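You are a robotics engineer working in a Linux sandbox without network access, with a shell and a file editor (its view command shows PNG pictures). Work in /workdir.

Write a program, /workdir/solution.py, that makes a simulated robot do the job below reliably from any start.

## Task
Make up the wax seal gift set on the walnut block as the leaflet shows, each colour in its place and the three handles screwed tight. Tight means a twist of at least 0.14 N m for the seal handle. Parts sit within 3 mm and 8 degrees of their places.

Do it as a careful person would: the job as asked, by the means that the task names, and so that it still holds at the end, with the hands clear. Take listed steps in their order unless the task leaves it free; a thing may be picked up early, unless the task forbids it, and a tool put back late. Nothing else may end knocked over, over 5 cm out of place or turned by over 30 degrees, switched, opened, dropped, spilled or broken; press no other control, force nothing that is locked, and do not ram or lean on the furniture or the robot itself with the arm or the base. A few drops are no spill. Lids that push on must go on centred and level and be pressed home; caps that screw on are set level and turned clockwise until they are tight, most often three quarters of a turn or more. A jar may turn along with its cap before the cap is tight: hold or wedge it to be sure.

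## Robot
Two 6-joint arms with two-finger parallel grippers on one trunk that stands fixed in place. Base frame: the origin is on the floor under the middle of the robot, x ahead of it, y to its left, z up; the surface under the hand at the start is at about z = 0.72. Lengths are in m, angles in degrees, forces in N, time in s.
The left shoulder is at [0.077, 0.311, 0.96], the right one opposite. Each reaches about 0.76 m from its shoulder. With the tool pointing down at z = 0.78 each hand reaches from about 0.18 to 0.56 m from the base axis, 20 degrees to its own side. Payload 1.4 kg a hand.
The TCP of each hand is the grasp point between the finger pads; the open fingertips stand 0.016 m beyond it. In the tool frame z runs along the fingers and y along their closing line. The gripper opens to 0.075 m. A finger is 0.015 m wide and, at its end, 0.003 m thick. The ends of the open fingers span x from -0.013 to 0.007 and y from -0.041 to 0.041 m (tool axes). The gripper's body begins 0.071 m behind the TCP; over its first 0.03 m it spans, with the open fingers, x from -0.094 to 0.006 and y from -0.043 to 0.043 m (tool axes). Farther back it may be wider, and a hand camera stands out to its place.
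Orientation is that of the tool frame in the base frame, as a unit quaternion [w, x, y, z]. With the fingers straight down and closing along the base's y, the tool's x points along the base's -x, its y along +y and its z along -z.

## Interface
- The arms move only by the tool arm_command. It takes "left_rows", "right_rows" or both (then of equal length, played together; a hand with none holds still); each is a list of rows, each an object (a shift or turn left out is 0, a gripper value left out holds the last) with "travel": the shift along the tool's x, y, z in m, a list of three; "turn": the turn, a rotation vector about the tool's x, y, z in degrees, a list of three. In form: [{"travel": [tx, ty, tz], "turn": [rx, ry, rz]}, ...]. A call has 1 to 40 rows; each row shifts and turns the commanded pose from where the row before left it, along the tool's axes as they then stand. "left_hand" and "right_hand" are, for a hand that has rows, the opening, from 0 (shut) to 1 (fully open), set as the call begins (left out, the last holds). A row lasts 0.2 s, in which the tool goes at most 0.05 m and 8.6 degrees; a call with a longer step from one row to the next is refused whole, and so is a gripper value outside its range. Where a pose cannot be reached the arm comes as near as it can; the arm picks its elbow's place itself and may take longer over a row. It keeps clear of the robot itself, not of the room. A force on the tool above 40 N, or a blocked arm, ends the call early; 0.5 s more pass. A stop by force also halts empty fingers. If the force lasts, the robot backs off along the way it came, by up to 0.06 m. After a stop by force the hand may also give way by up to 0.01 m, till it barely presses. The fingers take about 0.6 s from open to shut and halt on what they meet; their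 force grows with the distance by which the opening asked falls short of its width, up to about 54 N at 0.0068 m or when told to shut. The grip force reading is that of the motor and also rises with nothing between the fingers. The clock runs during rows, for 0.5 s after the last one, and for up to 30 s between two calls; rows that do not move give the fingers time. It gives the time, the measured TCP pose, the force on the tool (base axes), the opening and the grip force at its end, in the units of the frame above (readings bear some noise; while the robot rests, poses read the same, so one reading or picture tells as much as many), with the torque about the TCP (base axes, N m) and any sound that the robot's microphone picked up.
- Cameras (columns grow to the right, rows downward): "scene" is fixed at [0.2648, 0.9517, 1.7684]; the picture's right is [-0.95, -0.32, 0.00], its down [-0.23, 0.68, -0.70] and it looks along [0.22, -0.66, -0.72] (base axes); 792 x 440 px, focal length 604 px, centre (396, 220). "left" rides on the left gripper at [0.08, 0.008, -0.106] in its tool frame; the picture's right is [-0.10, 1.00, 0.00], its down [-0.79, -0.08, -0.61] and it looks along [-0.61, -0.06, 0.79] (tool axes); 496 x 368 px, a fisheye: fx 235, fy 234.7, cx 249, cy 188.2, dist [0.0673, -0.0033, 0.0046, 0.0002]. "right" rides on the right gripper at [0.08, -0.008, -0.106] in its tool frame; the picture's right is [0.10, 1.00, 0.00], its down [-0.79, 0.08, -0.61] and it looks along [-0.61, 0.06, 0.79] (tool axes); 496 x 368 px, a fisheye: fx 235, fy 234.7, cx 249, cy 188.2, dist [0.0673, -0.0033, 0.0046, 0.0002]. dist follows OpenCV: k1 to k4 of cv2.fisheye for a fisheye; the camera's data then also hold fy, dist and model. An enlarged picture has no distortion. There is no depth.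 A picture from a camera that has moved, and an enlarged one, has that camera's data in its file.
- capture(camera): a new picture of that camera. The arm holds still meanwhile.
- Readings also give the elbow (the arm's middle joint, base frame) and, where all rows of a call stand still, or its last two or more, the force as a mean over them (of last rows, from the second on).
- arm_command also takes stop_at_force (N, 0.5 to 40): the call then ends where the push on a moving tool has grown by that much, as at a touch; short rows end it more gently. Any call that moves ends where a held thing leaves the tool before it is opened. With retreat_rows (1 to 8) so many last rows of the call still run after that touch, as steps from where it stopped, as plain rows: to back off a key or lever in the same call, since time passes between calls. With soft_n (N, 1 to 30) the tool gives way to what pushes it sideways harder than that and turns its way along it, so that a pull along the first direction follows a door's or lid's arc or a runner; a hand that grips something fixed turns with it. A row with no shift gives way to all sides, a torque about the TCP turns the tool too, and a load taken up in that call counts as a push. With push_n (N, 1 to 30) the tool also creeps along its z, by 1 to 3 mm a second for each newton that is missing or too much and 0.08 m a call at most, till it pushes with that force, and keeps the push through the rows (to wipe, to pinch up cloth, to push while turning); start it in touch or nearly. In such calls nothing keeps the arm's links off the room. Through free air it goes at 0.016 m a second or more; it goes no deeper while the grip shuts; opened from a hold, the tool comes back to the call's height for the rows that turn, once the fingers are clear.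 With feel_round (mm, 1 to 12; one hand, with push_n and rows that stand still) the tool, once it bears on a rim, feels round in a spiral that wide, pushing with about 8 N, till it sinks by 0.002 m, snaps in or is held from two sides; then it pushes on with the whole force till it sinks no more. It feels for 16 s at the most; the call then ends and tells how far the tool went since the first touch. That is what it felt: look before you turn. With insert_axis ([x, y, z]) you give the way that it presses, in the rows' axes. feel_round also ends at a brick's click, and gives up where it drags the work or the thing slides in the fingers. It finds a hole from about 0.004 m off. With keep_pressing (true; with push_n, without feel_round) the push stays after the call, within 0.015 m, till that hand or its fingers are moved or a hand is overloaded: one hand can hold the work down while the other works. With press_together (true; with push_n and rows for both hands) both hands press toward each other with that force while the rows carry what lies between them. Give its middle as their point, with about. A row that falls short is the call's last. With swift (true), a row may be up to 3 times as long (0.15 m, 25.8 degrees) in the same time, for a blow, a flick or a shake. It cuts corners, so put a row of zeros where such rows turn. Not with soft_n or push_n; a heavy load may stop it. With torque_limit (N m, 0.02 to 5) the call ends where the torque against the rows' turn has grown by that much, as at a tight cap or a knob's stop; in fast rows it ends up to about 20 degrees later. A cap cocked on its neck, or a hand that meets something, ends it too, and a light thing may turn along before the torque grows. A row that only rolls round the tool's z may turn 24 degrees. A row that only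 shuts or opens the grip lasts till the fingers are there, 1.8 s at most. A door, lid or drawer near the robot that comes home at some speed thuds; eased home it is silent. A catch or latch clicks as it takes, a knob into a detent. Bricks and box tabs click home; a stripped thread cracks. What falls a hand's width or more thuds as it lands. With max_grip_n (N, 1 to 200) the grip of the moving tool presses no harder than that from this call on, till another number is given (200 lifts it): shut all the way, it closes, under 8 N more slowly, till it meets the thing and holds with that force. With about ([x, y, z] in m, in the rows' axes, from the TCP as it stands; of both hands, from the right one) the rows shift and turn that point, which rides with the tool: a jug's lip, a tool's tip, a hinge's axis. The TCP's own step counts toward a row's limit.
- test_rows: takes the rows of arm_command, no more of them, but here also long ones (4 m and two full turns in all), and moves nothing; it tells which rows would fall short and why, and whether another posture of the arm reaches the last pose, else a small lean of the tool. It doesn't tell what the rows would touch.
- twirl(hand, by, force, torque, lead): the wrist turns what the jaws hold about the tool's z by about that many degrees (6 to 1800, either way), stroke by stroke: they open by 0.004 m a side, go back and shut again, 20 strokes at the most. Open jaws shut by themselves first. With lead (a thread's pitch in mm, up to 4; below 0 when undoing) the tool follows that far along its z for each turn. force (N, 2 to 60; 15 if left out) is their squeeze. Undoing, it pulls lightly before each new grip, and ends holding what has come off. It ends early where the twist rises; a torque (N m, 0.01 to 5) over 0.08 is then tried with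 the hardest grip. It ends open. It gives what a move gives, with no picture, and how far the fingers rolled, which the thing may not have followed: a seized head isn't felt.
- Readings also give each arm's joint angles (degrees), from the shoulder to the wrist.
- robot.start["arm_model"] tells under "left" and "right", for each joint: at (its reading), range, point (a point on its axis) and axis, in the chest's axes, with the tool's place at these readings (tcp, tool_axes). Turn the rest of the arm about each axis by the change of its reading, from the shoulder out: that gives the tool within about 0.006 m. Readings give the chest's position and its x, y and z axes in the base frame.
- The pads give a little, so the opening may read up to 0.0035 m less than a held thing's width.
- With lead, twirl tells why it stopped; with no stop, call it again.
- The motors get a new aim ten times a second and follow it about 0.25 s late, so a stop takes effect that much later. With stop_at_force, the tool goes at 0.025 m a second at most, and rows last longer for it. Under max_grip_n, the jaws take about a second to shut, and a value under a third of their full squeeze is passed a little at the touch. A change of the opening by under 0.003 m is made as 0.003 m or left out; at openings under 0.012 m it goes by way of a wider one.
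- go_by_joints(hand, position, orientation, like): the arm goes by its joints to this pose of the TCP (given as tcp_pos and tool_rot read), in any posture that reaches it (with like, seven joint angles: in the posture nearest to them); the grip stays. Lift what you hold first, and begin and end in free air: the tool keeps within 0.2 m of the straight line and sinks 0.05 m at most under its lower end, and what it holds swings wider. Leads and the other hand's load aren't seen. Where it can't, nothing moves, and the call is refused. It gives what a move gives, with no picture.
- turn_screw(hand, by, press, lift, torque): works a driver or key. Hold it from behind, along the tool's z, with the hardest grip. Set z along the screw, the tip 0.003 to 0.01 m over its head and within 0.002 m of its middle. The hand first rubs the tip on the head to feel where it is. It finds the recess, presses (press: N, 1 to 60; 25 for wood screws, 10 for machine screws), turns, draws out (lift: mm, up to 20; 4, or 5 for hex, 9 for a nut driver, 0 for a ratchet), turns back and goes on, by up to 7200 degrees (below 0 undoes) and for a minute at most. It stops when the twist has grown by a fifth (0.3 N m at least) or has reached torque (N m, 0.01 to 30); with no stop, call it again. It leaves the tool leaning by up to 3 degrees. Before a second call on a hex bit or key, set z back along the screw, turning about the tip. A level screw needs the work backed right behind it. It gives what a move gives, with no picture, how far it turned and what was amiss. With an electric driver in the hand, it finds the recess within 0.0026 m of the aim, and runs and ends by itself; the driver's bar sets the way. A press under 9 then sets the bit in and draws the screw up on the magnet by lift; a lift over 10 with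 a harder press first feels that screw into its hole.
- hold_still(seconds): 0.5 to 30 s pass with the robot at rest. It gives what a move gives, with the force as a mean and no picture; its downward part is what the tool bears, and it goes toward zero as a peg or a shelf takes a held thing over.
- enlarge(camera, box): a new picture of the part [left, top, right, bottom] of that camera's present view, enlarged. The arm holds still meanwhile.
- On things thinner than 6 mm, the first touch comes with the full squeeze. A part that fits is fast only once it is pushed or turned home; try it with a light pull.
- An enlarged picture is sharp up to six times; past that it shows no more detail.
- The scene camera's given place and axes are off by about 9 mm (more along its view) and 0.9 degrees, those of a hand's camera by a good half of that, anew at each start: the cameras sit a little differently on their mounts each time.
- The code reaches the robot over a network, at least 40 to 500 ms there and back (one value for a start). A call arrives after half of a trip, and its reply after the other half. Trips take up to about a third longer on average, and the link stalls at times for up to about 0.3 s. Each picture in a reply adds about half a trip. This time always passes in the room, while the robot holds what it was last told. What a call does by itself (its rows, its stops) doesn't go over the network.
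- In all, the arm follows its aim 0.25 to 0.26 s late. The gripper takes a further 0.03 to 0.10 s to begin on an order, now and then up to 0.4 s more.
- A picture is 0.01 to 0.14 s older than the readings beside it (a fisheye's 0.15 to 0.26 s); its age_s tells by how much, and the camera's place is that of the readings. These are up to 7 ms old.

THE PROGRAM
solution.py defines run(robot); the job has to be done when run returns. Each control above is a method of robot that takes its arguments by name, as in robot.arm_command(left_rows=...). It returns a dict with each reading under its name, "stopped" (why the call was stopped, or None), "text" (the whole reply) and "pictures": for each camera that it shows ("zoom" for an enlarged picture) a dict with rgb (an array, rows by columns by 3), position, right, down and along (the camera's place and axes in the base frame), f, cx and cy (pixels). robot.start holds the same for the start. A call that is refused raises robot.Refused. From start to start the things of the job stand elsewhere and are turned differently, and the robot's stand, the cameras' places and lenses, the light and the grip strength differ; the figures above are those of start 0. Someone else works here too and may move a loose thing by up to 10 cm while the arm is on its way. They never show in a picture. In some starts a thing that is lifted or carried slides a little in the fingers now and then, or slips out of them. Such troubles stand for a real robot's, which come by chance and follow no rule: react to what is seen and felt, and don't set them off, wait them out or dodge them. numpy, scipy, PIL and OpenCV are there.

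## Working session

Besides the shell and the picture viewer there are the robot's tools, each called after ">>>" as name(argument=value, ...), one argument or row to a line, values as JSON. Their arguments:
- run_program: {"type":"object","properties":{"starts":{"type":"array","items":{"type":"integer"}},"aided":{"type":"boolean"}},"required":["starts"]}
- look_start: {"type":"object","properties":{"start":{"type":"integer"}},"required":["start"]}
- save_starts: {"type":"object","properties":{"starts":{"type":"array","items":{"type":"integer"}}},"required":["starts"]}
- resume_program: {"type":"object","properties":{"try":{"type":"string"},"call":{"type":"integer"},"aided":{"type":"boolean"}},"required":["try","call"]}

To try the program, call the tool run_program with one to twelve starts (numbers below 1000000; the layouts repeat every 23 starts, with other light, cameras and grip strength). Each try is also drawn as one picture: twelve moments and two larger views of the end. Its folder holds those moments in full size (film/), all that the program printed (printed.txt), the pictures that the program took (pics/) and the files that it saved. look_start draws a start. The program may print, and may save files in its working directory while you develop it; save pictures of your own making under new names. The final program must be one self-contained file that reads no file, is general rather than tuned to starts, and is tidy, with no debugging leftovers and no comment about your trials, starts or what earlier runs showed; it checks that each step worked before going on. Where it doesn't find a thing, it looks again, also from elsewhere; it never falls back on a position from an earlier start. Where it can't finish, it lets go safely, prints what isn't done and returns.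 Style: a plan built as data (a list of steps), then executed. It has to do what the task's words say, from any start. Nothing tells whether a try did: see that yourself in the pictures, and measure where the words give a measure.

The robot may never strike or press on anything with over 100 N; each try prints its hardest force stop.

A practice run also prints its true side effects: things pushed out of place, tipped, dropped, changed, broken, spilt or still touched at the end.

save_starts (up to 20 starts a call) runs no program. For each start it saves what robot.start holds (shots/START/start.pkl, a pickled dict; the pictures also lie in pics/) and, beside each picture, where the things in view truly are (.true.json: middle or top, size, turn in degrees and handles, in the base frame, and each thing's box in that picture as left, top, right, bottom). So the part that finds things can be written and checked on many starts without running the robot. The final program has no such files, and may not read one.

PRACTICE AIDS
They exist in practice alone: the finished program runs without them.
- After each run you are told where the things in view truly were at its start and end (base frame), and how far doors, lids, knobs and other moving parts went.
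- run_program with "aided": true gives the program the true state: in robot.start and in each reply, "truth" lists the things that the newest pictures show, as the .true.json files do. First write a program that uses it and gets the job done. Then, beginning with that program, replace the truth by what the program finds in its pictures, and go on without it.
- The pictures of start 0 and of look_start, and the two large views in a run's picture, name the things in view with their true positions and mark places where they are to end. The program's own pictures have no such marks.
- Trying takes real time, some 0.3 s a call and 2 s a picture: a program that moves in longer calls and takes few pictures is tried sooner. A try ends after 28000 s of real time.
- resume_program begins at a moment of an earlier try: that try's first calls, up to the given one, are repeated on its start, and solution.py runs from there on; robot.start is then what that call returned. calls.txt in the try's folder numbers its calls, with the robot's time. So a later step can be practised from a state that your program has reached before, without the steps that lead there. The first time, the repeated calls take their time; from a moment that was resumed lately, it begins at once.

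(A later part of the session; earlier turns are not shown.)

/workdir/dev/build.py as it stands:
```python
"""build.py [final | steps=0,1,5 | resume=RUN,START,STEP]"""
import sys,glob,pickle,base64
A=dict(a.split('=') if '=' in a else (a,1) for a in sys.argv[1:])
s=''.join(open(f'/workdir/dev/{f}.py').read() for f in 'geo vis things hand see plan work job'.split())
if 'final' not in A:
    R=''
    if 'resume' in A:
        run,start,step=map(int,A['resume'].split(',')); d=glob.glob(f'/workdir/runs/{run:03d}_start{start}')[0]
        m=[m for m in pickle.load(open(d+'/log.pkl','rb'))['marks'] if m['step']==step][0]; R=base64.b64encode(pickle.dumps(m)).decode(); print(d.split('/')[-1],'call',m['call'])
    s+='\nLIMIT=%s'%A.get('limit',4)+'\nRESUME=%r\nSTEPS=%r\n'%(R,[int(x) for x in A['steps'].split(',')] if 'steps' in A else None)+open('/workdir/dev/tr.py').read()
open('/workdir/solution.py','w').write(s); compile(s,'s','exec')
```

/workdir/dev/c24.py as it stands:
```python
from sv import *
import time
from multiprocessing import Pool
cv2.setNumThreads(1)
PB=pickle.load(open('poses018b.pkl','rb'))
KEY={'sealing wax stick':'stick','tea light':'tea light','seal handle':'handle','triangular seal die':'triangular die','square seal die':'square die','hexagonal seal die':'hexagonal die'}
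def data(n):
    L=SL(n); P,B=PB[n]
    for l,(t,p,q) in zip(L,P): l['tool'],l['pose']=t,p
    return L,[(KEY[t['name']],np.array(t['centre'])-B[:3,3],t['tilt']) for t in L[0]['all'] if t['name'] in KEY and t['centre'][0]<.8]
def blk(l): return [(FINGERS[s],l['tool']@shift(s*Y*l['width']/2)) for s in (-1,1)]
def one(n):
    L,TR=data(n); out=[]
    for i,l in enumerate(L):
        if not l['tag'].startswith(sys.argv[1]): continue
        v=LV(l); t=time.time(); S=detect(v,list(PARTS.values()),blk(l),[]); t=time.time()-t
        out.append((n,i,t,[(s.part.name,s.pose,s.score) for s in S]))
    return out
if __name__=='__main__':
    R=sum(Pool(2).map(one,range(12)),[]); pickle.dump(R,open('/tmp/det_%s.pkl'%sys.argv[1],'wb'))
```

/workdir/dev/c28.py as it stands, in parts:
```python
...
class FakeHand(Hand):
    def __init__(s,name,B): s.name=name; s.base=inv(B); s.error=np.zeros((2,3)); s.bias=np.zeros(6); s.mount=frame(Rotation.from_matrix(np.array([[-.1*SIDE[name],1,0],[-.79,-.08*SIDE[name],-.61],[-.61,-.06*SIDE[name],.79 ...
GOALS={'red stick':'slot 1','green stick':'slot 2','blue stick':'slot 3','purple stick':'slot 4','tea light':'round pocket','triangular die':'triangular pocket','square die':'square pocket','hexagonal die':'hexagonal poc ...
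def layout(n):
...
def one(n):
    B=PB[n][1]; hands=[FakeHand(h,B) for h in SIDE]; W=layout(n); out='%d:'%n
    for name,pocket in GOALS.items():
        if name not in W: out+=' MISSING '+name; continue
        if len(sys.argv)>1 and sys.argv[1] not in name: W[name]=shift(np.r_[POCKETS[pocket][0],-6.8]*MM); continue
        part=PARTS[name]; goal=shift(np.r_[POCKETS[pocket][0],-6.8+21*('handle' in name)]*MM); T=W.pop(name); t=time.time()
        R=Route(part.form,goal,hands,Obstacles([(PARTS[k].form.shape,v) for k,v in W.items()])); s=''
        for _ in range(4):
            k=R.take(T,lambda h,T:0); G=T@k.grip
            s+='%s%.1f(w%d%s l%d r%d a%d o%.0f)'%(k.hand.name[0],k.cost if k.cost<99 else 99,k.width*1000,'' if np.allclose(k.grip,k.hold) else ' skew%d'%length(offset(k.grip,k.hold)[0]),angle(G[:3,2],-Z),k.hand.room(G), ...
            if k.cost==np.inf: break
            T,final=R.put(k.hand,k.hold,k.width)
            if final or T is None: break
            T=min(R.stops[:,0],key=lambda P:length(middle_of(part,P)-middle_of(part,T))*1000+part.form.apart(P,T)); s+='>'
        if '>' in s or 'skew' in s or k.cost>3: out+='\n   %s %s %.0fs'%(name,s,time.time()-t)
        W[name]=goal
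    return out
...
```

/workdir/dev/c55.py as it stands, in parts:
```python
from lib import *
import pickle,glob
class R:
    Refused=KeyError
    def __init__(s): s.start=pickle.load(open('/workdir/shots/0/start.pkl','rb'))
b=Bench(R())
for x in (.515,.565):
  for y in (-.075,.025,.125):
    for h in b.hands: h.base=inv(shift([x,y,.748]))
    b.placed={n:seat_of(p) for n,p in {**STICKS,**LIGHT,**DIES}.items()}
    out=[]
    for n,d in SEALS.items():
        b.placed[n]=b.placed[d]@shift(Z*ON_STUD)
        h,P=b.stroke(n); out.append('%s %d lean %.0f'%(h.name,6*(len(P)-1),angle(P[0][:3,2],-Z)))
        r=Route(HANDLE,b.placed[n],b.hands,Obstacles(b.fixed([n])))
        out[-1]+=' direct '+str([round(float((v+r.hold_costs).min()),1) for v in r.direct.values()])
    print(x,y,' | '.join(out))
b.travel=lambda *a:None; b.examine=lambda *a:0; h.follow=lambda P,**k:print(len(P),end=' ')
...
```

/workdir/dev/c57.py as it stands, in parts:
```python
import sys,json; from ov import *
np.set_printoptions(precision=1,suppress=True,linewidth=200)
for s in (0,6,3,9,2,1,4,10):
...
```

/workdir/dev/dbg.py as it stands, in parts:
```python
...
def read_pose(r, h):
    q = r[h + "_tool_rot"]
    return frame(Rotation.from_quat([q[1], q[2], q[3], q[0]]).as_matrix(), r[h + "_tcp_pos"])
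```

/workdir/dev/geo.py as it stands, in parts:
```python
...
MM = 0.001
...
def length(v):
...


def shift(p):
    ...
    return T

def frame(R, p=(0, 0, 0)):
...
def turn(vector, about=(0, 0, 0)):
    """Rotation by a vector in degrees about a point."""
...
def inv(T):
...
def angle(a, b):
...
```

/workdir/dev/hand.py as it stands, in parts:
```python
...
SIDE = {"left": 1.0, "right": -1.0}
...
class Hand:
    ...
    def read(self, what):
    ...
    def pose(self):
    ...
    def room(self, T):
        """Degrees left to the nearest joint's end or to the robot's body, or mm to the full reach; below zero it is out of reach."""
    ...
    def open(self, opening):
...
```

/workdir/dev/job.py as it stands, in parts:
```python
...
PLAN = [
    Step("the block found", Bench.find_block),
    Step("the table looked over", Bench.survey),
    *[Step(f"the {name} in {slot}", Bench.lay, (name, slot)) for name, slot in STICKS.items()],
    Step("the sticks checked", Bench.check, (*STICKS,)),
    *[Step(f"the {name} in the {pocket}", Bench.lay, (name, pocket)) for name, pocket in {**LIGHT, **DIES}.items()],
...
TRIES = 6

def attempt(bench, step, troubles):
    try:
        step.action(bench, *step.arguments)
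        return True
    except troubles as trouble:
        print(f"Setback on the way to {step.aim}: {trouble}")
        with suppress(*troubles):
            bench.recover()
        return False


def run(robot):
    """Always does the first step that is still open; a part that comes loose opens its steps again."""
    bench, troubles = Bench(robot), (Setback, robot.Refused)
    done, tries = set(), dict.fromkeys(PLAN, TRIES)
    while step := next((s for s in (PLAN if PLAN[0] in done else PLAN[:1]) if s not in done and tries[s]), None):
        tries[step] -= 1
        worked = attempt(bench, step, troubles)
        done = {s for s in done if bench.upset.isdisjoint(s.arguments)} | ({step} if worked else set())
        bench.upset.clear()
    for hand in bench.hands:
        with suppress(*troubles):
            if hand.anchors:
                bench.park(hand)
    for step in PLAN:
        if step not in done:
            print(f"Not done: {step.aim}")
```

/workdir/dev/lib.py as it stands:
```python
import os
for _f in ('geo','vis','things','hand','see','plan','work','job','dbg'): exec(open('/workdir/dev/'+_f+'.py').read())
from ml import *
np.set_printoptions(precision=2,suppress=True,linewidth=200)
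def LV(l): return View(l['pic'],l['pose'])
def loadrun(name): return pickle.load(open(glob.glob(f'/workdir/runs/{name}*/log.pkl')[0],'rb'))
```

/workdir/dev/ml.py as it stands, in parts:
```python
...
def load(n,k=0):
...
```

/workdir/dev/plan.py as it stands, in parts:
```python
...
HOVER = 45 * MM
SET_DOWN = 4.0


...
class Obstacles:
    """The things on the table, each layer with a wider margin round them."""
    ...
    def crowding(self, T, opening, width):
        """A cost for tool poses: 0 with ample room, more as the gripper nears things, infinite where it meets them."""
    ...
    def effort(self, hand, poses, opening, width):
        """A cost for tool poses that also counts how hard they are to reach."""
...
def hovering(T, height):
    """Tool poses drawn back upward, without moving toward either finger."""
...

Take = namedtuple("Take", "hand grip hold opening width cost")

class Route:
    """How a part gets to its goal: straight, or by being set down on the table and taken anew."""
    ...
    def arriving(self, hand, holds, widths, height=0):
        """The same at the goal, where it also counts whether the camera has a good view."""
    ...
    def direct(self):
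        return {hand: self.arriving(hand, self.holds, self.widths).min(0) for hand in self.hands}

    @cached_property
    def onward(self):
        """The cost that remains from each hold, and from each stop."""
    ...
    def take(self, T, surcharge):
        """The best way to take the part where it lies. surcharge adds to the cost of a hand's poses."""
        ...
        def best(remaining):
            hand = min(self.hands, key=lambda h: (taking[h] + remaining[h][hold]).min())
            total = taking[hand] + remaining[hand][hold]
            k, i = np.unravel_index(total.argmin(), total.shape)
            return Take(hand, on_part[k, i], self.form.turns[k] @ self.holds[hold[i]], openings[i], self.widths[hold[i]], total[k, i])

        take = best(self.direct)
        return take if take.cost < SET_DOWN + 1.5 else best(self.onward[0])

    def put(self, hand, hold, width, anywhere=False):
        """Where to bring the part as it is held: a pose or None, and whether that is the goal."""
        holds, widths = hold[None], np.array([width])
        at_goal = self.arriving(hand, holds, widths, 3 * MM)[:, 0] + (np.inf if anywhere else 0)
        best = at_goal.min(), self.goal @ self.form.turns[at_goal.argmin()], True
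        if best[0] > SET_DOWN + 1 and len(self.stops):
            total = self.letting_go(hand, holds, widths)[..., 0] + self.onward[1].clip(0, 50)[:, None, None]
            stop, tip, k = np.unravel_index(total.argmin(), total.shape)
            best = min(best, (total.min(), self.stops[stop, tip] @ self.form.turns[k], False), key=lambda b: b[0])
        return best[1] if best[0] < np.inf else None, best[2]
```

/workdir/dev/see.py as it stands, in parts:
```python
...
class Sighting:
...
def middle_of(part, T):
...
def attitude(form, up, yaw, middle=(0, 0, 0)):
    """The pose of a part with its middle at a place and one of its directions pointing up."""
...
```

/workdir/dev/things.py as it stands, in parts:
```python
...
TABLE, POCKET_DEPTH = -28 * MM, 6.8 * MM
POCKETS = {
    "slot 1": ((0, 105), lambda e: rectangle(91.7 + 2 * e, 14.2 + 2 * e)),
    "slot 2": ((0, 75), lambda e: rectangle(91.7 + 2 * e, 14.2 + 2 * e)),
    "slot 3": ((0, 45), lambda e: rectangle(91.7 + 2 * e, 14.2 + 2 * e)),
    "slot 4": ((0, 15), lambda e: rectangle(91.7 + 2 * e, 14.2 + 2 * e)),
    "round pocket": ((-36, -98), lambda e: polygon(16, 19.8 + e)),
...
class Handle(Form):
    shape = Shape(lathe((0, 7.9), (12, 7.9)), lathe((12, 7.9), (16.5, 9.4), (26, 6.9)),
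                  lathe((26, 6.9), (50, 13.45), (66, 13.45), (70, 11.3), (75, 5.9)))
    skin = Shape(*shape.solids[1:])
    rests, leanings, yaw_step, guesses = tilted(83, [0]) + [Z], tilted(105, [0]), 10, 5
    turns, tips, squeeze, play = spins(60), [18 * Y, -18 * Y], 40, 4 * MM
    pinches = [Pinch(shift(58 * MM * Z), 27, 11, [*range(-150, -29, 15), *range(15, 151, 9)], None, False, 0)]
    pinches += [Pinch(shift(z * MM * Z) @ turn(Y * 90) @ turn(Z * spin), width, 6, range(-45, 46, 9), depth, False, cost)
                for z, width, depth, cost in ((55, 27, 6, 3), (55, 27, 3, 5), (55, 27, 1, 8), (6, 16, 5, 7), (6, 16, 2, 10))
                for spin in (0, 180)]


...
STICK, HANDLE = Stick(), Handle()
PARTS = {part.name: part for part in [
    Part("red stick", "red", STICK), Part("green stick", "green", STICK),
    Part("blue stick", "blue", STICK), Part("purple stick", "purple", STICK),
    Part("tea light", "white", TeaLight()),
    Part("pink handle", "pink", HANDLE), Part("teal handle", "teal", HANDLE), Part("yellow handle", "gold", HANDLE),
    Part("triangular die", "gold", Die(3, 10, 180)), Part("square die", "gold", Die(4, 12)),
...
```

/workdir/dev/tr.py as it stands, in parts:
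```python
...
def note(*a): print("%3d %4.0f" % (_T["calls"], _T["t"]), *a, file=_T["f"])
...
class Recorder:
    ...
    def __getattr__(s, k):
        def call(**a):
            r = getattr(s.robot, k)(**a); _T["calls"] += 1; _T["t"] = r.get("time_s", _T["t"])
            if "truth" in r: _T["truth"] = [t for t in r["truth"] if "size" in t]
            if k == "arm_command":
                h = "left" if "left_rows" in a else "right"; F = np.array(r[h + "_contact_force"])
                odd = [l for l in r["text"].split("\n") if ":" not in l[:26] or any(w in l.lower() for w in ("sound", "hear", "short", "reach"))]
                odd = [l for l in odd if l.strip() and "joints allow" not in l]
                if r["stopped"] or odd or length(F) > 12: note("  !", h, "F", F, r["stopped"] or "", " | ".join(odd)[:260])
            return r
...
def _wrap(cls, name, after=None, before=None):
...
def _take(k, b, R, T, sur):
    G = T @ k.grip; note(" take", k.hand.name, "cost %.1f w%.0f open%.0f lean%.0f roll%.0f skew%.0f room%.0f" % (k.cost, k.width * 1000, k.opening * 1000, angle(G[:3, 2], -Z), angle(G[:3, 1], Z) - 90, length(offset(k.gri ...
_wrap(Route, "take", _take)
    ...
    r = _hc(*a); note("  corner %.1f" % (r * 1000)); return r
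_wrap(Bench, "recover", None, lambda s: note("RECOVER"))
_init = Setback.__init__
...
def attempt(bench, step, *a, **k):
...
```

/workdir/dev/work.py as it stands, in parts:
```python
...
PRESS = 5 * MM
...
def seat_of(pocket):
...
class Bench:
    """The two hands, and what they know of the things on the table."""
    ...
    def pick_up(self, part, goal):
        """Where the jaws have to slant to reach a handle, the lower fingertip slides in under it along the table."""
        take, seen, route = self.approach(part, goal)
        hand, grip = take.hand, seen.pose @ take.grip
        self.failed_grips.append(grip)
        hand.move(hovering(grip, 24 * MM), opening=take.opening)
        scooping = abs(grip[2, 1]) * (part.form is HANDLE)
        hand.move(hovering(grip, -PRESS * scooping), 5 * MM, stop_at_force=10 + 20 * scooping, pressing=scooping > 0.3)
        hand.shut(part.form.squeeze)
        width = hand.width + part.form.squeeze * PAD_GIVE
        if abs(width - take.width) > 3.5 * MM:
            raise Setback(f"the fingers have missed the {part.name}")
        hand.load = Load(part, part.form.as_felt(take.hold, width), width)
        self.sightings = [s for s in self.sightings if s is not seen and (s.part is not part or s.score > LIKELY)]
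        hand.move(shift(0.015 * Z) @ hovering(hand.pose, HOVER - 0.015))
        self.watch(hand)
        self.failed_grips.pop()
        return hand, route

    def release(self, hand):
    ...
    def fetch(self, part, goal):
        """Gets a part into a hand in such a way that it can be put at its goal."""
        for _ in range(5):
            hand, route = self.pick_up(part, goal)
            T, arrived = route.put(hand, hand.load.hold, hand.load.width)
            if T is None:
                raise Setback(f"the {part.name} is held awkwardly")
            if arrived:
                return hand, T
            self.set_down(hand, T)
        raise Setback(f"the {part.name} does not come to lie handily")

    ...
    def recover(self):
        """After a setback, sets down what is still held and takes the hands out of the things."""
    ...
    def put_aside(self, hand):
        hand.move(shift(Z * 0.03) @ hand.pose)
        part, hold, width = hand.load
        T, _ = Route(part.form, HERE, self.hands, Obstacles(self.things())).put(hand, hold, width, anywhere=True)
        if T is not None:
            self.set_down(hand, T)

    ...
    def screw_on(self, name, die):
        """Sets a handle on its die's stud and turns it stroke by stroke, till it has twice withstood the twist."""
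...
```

```bash
cd /workdir/dev; cat > c61.py <<'E'
from c28 import *
def best(n):
    B=PB[n][1]; hands=[FakeHand(h,B) for h in SIDE]; W=layout(n)
    name=max([k for k in W if 'handle' in k],key=lambda k:middle_of(PARTS[k],W[k])[0]); T=W.pop(name)
    for k,p in GOALS.items():
        if k!=name: W[k]=shift(np.r_[POCKETS[p][0],-6.8+21*('handle' in k)]*MM)
    O=Obstacles([(PARTS[k].form.shape,v) for k,v in W.items()]); out='%d %s'%(n,name)
    R=Route(HANDLE,shift(np.r_[POCKETS[GOALS[name]][0],14.2]*MM),hands,O)
    poses,openings,costs,hold=R.takes; G=T@HANDLE.turns[:,None]@poses
    info=[(round(p.place[2,3]*1000),p.depth,a) for p in HANDLE.pinches for a in p.angles]
    for h in hands:
        e=O.effort(h,G,openings,R.widths[hold]); c=e+costs; on=R.onward[0][h][hold]
        for key,v in (('take',c),('total',c+on)):
          for j in np.argsort(v.ravel())[:4]:
            k,i=np.unravel_index(j,c.shape)
            if np.isfinite(v[k,i]): out+='\n %s %s %s o%.0f effort %.1f cost %.1f onward %.1f tilt%.0f room%.0f crowd%.1f'%(h.name,key,info[hold[i]],openings[i]*1000,e[k,i],costs[i],on[i],angle(G[k,i][:3,1],Z)-90,h.room(G[k,i]),O.crowding(G[k,i][None],openings[i:i+1],R.widths[hold][i:i+1])[0])
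    return out
if __name__=='__main__':
    for o in Pool(2).map(best,[9,10,11,3]): print(o)
E
time OMP_NUM_THREADS=1 python3 c61.py
```

```text
9 yellow handle
 left take (55, 3, -27) o39 effort 27.8 cost 5.3 onward 1.6 tilt70 room8 crowd4.4
 left take (55, 3, -27) o33 effort 27.8 cost 6.1 onward 1.6 tilt70 room8 crowd4.4
 left take (55, 1, -27) o39 effort 27.2 cost 8.3 onward 1.6 tilt70 room10 crowd4.4
 left take (55, 1, -27) o33 effort 27.2 cost 9.1 onward 1.6 tilt70 room10 crowd4.4
 left total (55, 3, -27) o39 effort 27.8 cost 5.3 onward 1.6 tilt70 room8 crowd4.4
 left total (55, 3, -27) o33 effort 27.8 cost 6.1 onward 1.6 tilt70 room8 crowd4.4
 left total (55, 1, -27) o39 effort 27.2 cost 8.3 onward 1.6 tilt70 room10 crowd4.4
 left total (55, 1, -27) o33 effort 27.2 cost 9.1 onward 1.6 tilt70 room10 crowd4.4
 right take (55, 6, 27) o39 effort 12.1 cost 3.0 onward 4.7 tilt48 room9 crowd4.5
 right take (55, 6, 18) o39 effort 12.3 cost 3.0 onward 4.6 tilt53 room17 crowd4.5
 right take (55, 6, 18) o39 effort 12.6 cost 3.0 onward 4.6 tilt48 room7 crowd4.5
 right take (55, 6, 9) o39 effort 12.9 cost 3.0 onward 4.6 tilt-53 room14 crowd4.5
 right total (55, 6, 27) o39 effort 12.1 cost 3.0 onward 4.7 tilt48 room9 crowd4.5
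 right total (55, 6, 18) o39 effort 12.3 cost 3.0 onward 4.6 tilt53 room17 crowd4.5
 right total (55, 6, 18) o39 effort 12.6 cost 3.0 onward 4.6 tilt48 room7 crowd4.5
 right total (55, 6, 0) o39 effort 12.9 cost 3.0 onward 4.5 tilt-53 room14 crowd4.5
10 pink handle
 left take (55, 3, 27) o39 effort 14.4 cost 5.0 onward 1.9 tilt-53 room9 crowd4.3
 left take (55, 3, 0) o39 effort 14.9 cost 5.0 onward 4.4 tilt53 room8 crowd4.3
 left take (55, 3, 27) o33 effort 14.4 cost 5.8 onward 1.9 tilt-53 room9 crowd4.3
 left take (55, 3, 0) o33 effort 14.8 cost 5.8 onward 4.4 tilt53 room8 crowd4.3
 left total (55, 3, 27) o39 effort 14.4 cost 5.0 onward 1.9 tilt-53 room9 crowd4.3
 left total (55, 3, 27) o33 effort 14.4 cost 5.8 onward 1.9 tilt-53 room9 crowd4.3
 left total (55, 1, 27) o39 effort 13.9 cost 8.0 onward 1.8 tilt-53 room10 crowd4.3
 left total (55, 3, 0) o39 effort 14.9 cost 5.0 onward 4.4 tilt53 room8 crowd4.3
 right take (6, 2, 27) o28 effort 6.5 cost 10.0 onward 4.6 tilt36 room21 crowd4.2
 right take (55, 1, 36) o39 effort 8.8 cost 8.1 onward 4.5 tilt36 room10 crowd4.3
 right take (6, 2, 27) o22 effort 6.5 cost 10.8 onward 4.6 tilt36 room21 crowd4.2
 right take (55, 1, 36) o33 effort 8.8 cost 8.9 onward 4.5 tilt36 room10 crowd4.3
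 right total (6, 2, 27) o28 effort 6.5 cost 10.0 onward 4.6 tilt36 room21 crowd4.2
 right total (55, 1, 36) o39 effort 8.8 cost 8.1 onward 4.5 tilt36 room10 crowd4.3
 right total (6, 2, 27) o22 effort 6.5 cost 10.8 onward 4.6 tilt36 room21 crowd4.2
 right total (55, 1, 36) o33 effort 8.8 cost 8.9 onward 4.5 tilt36 room10 crowd4.3
11 yellow handle
 right take (55, 6, 27) o39 effort 7.5 cost 3.0 onward 5.0 tilt41 room17 crowd4.0
 right take (55, 6, 27) o33 effort 7.5 cost 3.8 onward 5.0 tilt41 room17 crowd4.0
 right take (55, 3, 27) o33 effort 6.4 cost 5.8 onward 5.0 tilt36 room8 crowd0.9
 right take (55, 3, 27) o39 effort 7.2 cost 5.0 onward 5.0 tilt41 room19 crowd3.9
 right total (55, 6, 27) o39 effort 7.5 cost 3.0 onward 5.0 tilt41 room17 crowd4.0
 right total (55, 6, 27) o33 effort 7.5 cost 3.8 onward 5.0 tilt41 room17 crowd4.0
 right total (55, 3, 27) o33 effort 6.4 cost 5.8 onward 5.0 tilt36 room8 crowd0.9
 right total (55, 3, 27) o39 effort 7.2 cost 5.0 onward 5.0 tilt41 room19 crowd3.9
3 yellow handle
 left take (55, 6, 27) o39 effort 5.8 cost 3.0 onward 4.7 tilt33 room21 crowd3.9
 left take (55, 6, 36) o39 effort 5.7 cost 3.1 onward 4.9 tilt33 room23 crowd3.9
 left take (55, 6, 27) o33 effort 5.7 cost 3.8 onward 4.7 tilt33 room21 crowd3.9
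 left take (55, 6, 36) o33 effort 5.7 cost 3.9 onward 4.9 tilt33 room23 crowd3.9
 left total (55, 6, 27) o39 effort 5.8 cost 3.0 onward 4.7 tilt33 room21 crowd3.9
 left total (55, 6, 36) o39 effort 5.7 cost 3.1 onward 4.9 tilt33 room23 crowd3.9
 left total (55, 6, 27) o33 effort 5.7 cost 3.8 onward 4.7 tilt33 room21 crowd3.9
 left total (55, 6, 36) o33 effort 5.7 cost 3.9 onward 4.9 tilt33 room23 crowd3.9
real	0m57.608s
user	1m34.765s
sys	0m8.708s
```

```bash
cd /workdir/dev; python3 - <<'E'
w=open('work.py').read()
w=w.replace("hovering(grip, -PRESS * scooping)","hovering(grip, -7 * MM * scooping)")
w=w.replace("        return hand, route\n","        return take, route\n")
w=w.replace('''            hand, route = self.pick_up(part, goal)
            T, arrived = route.put(hand, hand.load.hold, hand.load.width)
''','''            take, route = self.pick_up(part, goal)
            hand = take.hand
            T, arrived = route.put(hand, hand.load.hold, hand.load.width, take.makeshift)
''')
w=w.replace("put(hand, hold, width, anywhere=True)","put(hand, hold, width, makeshift=True)")
open('work.py','w').write(w)
p=open('plan.py').read()
p=p.replace('SET_DOWN = 4.0\n','SET_DOWN, MAKESHIFT = 4.0, 3.0\n')
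p=p.replace('"hand grip hold opening width cost"','"hand grip hold opening width cost makeshift"')
p=p.replace('''        return {hand: self.arriving(hand, self.holds, self.widths).min(0) for hand in self.hands}
''','''        return {hand: np.where(self.hold_costs < MAKESHIFT, self.arriving(hand, self.holds, self.widths).min(0), np.inf)
                for hand in self.hands}
''')
p=p.replace('''            return Take(hand, on_part[k, i], self.form.turns[k] @ self.holds[hold[i]], openings[i], self.widths[hold[i]], total[k, i])
''','''            return Take(hand, on_part[k, i], self.form.turns[k] @ self.holds[hold[i]], openings[i], self.widths[hold[i]],
                        total[k, i], self.hold_costs[hold[i]] >= MAKESHIFT)
''')
p=p.replace('''    def put(self, hand, hold, width, anywhere=False):
        """Where to bring the part as it is held: a pose or None, and whether that is the goal."""''','''    def put(self, hand, hold, width, makeshift):
        """Where to bring the part as it is held: a pose or None, and whether that is the goal, which a makeshift hold rules out."""''')
p=p.replace("(np.inf if anywhere else 0)","(np.inf if makeshift else 0)")
open('plan.py','w').write(p)
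t=open('things.py').read()
t=t.replace("((55, 27, 6, 3), (55, 27, 3, 5), (55, 27, 1, 8), (6, 16, 5, 7), (6, 16, 2, 10))","((55, 27, 6, 3), (55, 27, 1, 5), (6, 16, 2, 10))")
open('things.py','w').write(t)
c=open('c28.py').read()
c=c.replace("R.put(k.hand,k.hold,k.width)","R.put(k.hand,k.hold,k.width,k.makeshift)")
open('c28.py','w').write(c)
j=open('job.py').read()
j=j.replace('''def attempt(bench, step, troubles):
    try:
        step.action(bench, *step.arguments)
        return True
    except troubles as trouble:
        print(f"Setback on the way to {step.aim}: {trouble}")
        with suppress(*troubles):
            bench.recover()
        return False
''','''def attempt(bench, step):
    try:
        step.action(bench, *step.arguments)
        return True
    except Exception as trouble:
        print(f"Setback on the way to {step.aim}: {trouble}")
        with suppress(Exception):
            bench.recover()
        return False
''')
j=j.replace('''    bench, troubles = Bench(robot), (Setback, robot.Refused)
    done, tries = set(), dict.fromkeys(PLAN, TRIES)
''','''    bench, done, tries = Bench(robot), set(), dict.fromkeys(PLAN, TRIES)
''')
j=j.replace("attempt(bench, step, troubles)","attempt(bench, step)").replace("with suppress(*troubles):","with suppress(Setback, robot.Refused):")
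open('job.py','w').write(j)
r=open('tr.py').read()
r=r.replace('''_wrap(Bench, "recover", None, lambda s: note("RECOVER"))''','''import sys
_wrap(Bench, "recover", None, lambda s: note("RECOVER", "" if isinstance(sys.exc_info()[1], Setback) else "CRASH " + traceback.format_exc()))''')
r=r.replace('''"cost %.1f w%.0f open%.0f lean%.0f roll%.0f skew%.0f room%.0f" % (k.cost,''','''"MAKESHIFT" * int(k.makeshift), "cost %.1f w%.0f open%.0f lean%.0f roll%.0f skew%.0f room%.0f" % (k.cost,''')
open('tr.py','w').write(r)
E
sed -i 's/for k,v in W.items()\]); out=/for k,v in W.items()]); out=/; s/for key,v in ((.take.,c),(.total.,c+on)):/for key,v in (("total",c+on),):/; s/\[:4\]:/[:3]:/' c61.py; time OMP_NUM_THREADS=1 python3 c61.py; OMP_NUM_THREADS=1 python3 c55.py 2>&1 | tail -30
```

```text
9 yellow handle
 left total (55, 1, -27) o39 effort 27.2 cost 5.3 onward 4.4 tilt70 room10 crowd4.4
 left total (55, 1, -27) o33 effort 27.2 cost 6.1 onward 4.4 tilt70 room10 crowd4.4
 left total (55, 1, -27) o39 effort 28.2 cost 5.3 onward 4.4 tilt65 room7 crowd4.4
 right total (55, 1, 18) o33 effort 8.2 cost 5.8 onward 4.6 tilt48 room11 crowd1.4
 right total (55, 6, 27) o39 effort 12.1 cost 3.0 onward 4.7 tilt48 room9 crowd4.5
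 right total (55, 1, 0) o33 effort 9.5 cost 5.8 onward 4.5 tilt-48 room8 crowd1.4
10 pink handle
 left total (55, 1, 27) o39 effort 13.9 cost 5.0 onward 4.8 tilt-53 room10 crowd4.3
 left total (55, 1, 0) o39 effort 14.3 cost 5.0 onward 4.4 tilt53 room9 crowd4.3
 left total (55, 1, 9) o39 effort 14.7 cost 5.0 onward 4.5 tilt53 room8 crowd4.2
 right total (55, 1, 36) o39 effort 8.8 cost 5.1 onward 4.5 tilt36 room10 crowd4.3
 right total (55, 1, 36) o33 effort 8.8 cost 5.9 onward 4.5 tilt36 room10 crowd4.3
 right total (6, 2, 27) o28 effort 6.5 cost 10.0 onward 4.6 tilt36 room21 crowd4.2
11 yellow handle
 right total (55, 6, 27) o39 effort 7.5 cost 3.0 onward 5.0 tilt41 room17 crowd4.0
 right total (55, 1, 27) o39 effort 6.0 cost 5.0 onward 5.0 tilt36 room9 crowd0.9
 right total (55, 6, 27) o33 effort 7.5 cost 3.8 onward 5.0 tilt41 room17 crowd4.0
3 yellow handle
 left total (55, 6, 27) o39 effort 5.8 cost 3.0 onward 4.7 tilt33 room21 crowd3.9
 left total (55, 6, 36) o39 effort 5.7 cost 3.1 onward 4.9 tilt33 room23 crowd3.9
 left total (55, 6, 27) o33 effort 5.7 cost 3.8 onward 4.7 tilt33 room21 crowd3.9
0.515 -0.075 right 150 lean 25 direct [0.9, 0.0] | right 150 lean 10 direct [9.3, 0.0] | right 144 lean 10 direct [0.8, 0.0]
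0.515 0.025 right 120 lean 40 direct [0.0, 0.0] | right 144 lean 40 direct [0.3, 0.0] | right 144 lean 15 direct [0.0, 0.0]
0.515 0.125 left 144 lean 35 direct [0.0, 0.5] | left 120 lean 35 direct [0.0, 0.0] | left 150 lean 10 direct [0.0, 0.5]
0.565 -0.075 right 120 lean 40 direct [1.8, 0.0] | right 132 lean 40 direct [12.1, 0.0] | right 150 lean 10 direct [0.8, 0.0]
0.565 0.025 right 78 lean 40 direct [0.0, 0.0] | right 102 lean 40 direct [1.2, 0.0] | right 132 lean 40 direct [0.0, 0.0]
0.565 0.125 left 108 lean 40 direct [0.0, 0.7] | left 78 lean 40 direct [0.0, 0.0] | left 144 lean 20 direct [0.0, 0.4]
Traceback (most recent call last):
  File "/workdir/dev/c55.py", line 19, in <module>
    print(b.rehearse(h,P,n,d).shape, b.twist(h,P,5), b.twist(h,P,len(P)))
          ~~~~~~~~~~^^^^^^^^^
  File "<string>", line 416, in rehearse
TypeError: <lambda>() takes 1 positional argument but 2 were given
real	0m39.419s
user	1m9.087s
sys	0m5.235s
```

```bash
cd /workdir/dev; cat > c62.py <<'E'
from lib import *
# smoke test of the motions with an ideal robot and mocked looks
S=pickle.load(open('/workdir/shots/0/start.pkl','rb'))
class R:
    start=S; Refused=KeyError
    def __init__(s): s.r=dict(S); s.n=0
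    def arm_command(s,**a):
        h='left' if 'left_rows' in a else 'right'; T=read_pose(s.r,h); assert 1<=len(a[h+'_rows'])<=40
        for r in a[h+'_rows']:
            t,v=np.array(r.get('travel',[0,0,0.])),np.array(r.get('turn',[0,0,0.])); assert length(t)<=.05 and length(v)<=8.6
            T=T@frame(turn(v)[:3,:3],t)
        s.r=dict(s.r); s.r[h+'_tcp_pos']=T[:3,3]; s.r[h+'_tool_rot']=np.roll(Rotation.from_matrix(T[:3,:3]).as_quat(),1); s.r['stopped']=None; s.n+=1
        if h+'_hand' in a: s.r[h+'_width']=max(a[h+'_hand']*.075,s.w if a[h+'_hand']==0 else 0)
        import json; json.dumps(a)
        return s.r
r=R(); b=Bench(r)
for h in b.hands: h.base=shift([-.515,-.025,-.748]); h.anchors=[0]
def find(part):
    s=Sighting(part,P[part.name],.8,.2); b.sightings=[s]; return s
b.find=find; b.search=lambda *a:[s for s in b.sightings]; b.watch=lambda h,p=None:h.pose@inv(h.load.hold)
b.examine=lambda *a:0.; b.amiss=lambda *a,**k:[]
P={'square die':shift([-.15,-.2,TABLE]),'teal handle':attitude(HANDLE,HANDLE.rests[0],90,[.2,-.08,TABLE+.0121])}
_l=b.lose
def lose(part,T): P[part.name]=T; _l(part,T)
b.lose=lose
r.w=.0066; b.put('square die',seat_of('square pocket'),POCKET_DEPTH); print(r.n)
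r.w=.026; k=[0]
def hc(*a): k[0]+=1; return .004*(k[0]<3)
highest_corner=hc
try: b.screw_on('teal handle','square die')
except Setback as e: print(e)
print(r.n)
E
time OMP_NUM_THREADS=1 python3 c62.py && python3 build.py limit=5 && mkdir -p old/v025 && cp {geo,vis,things,hand,see,plan,work,job,tr}.py old/v025
```

```text
20
the teal handle does not get tight
348
real	0m42.340s
user	0m38.526s
sys	0m3.132s
```

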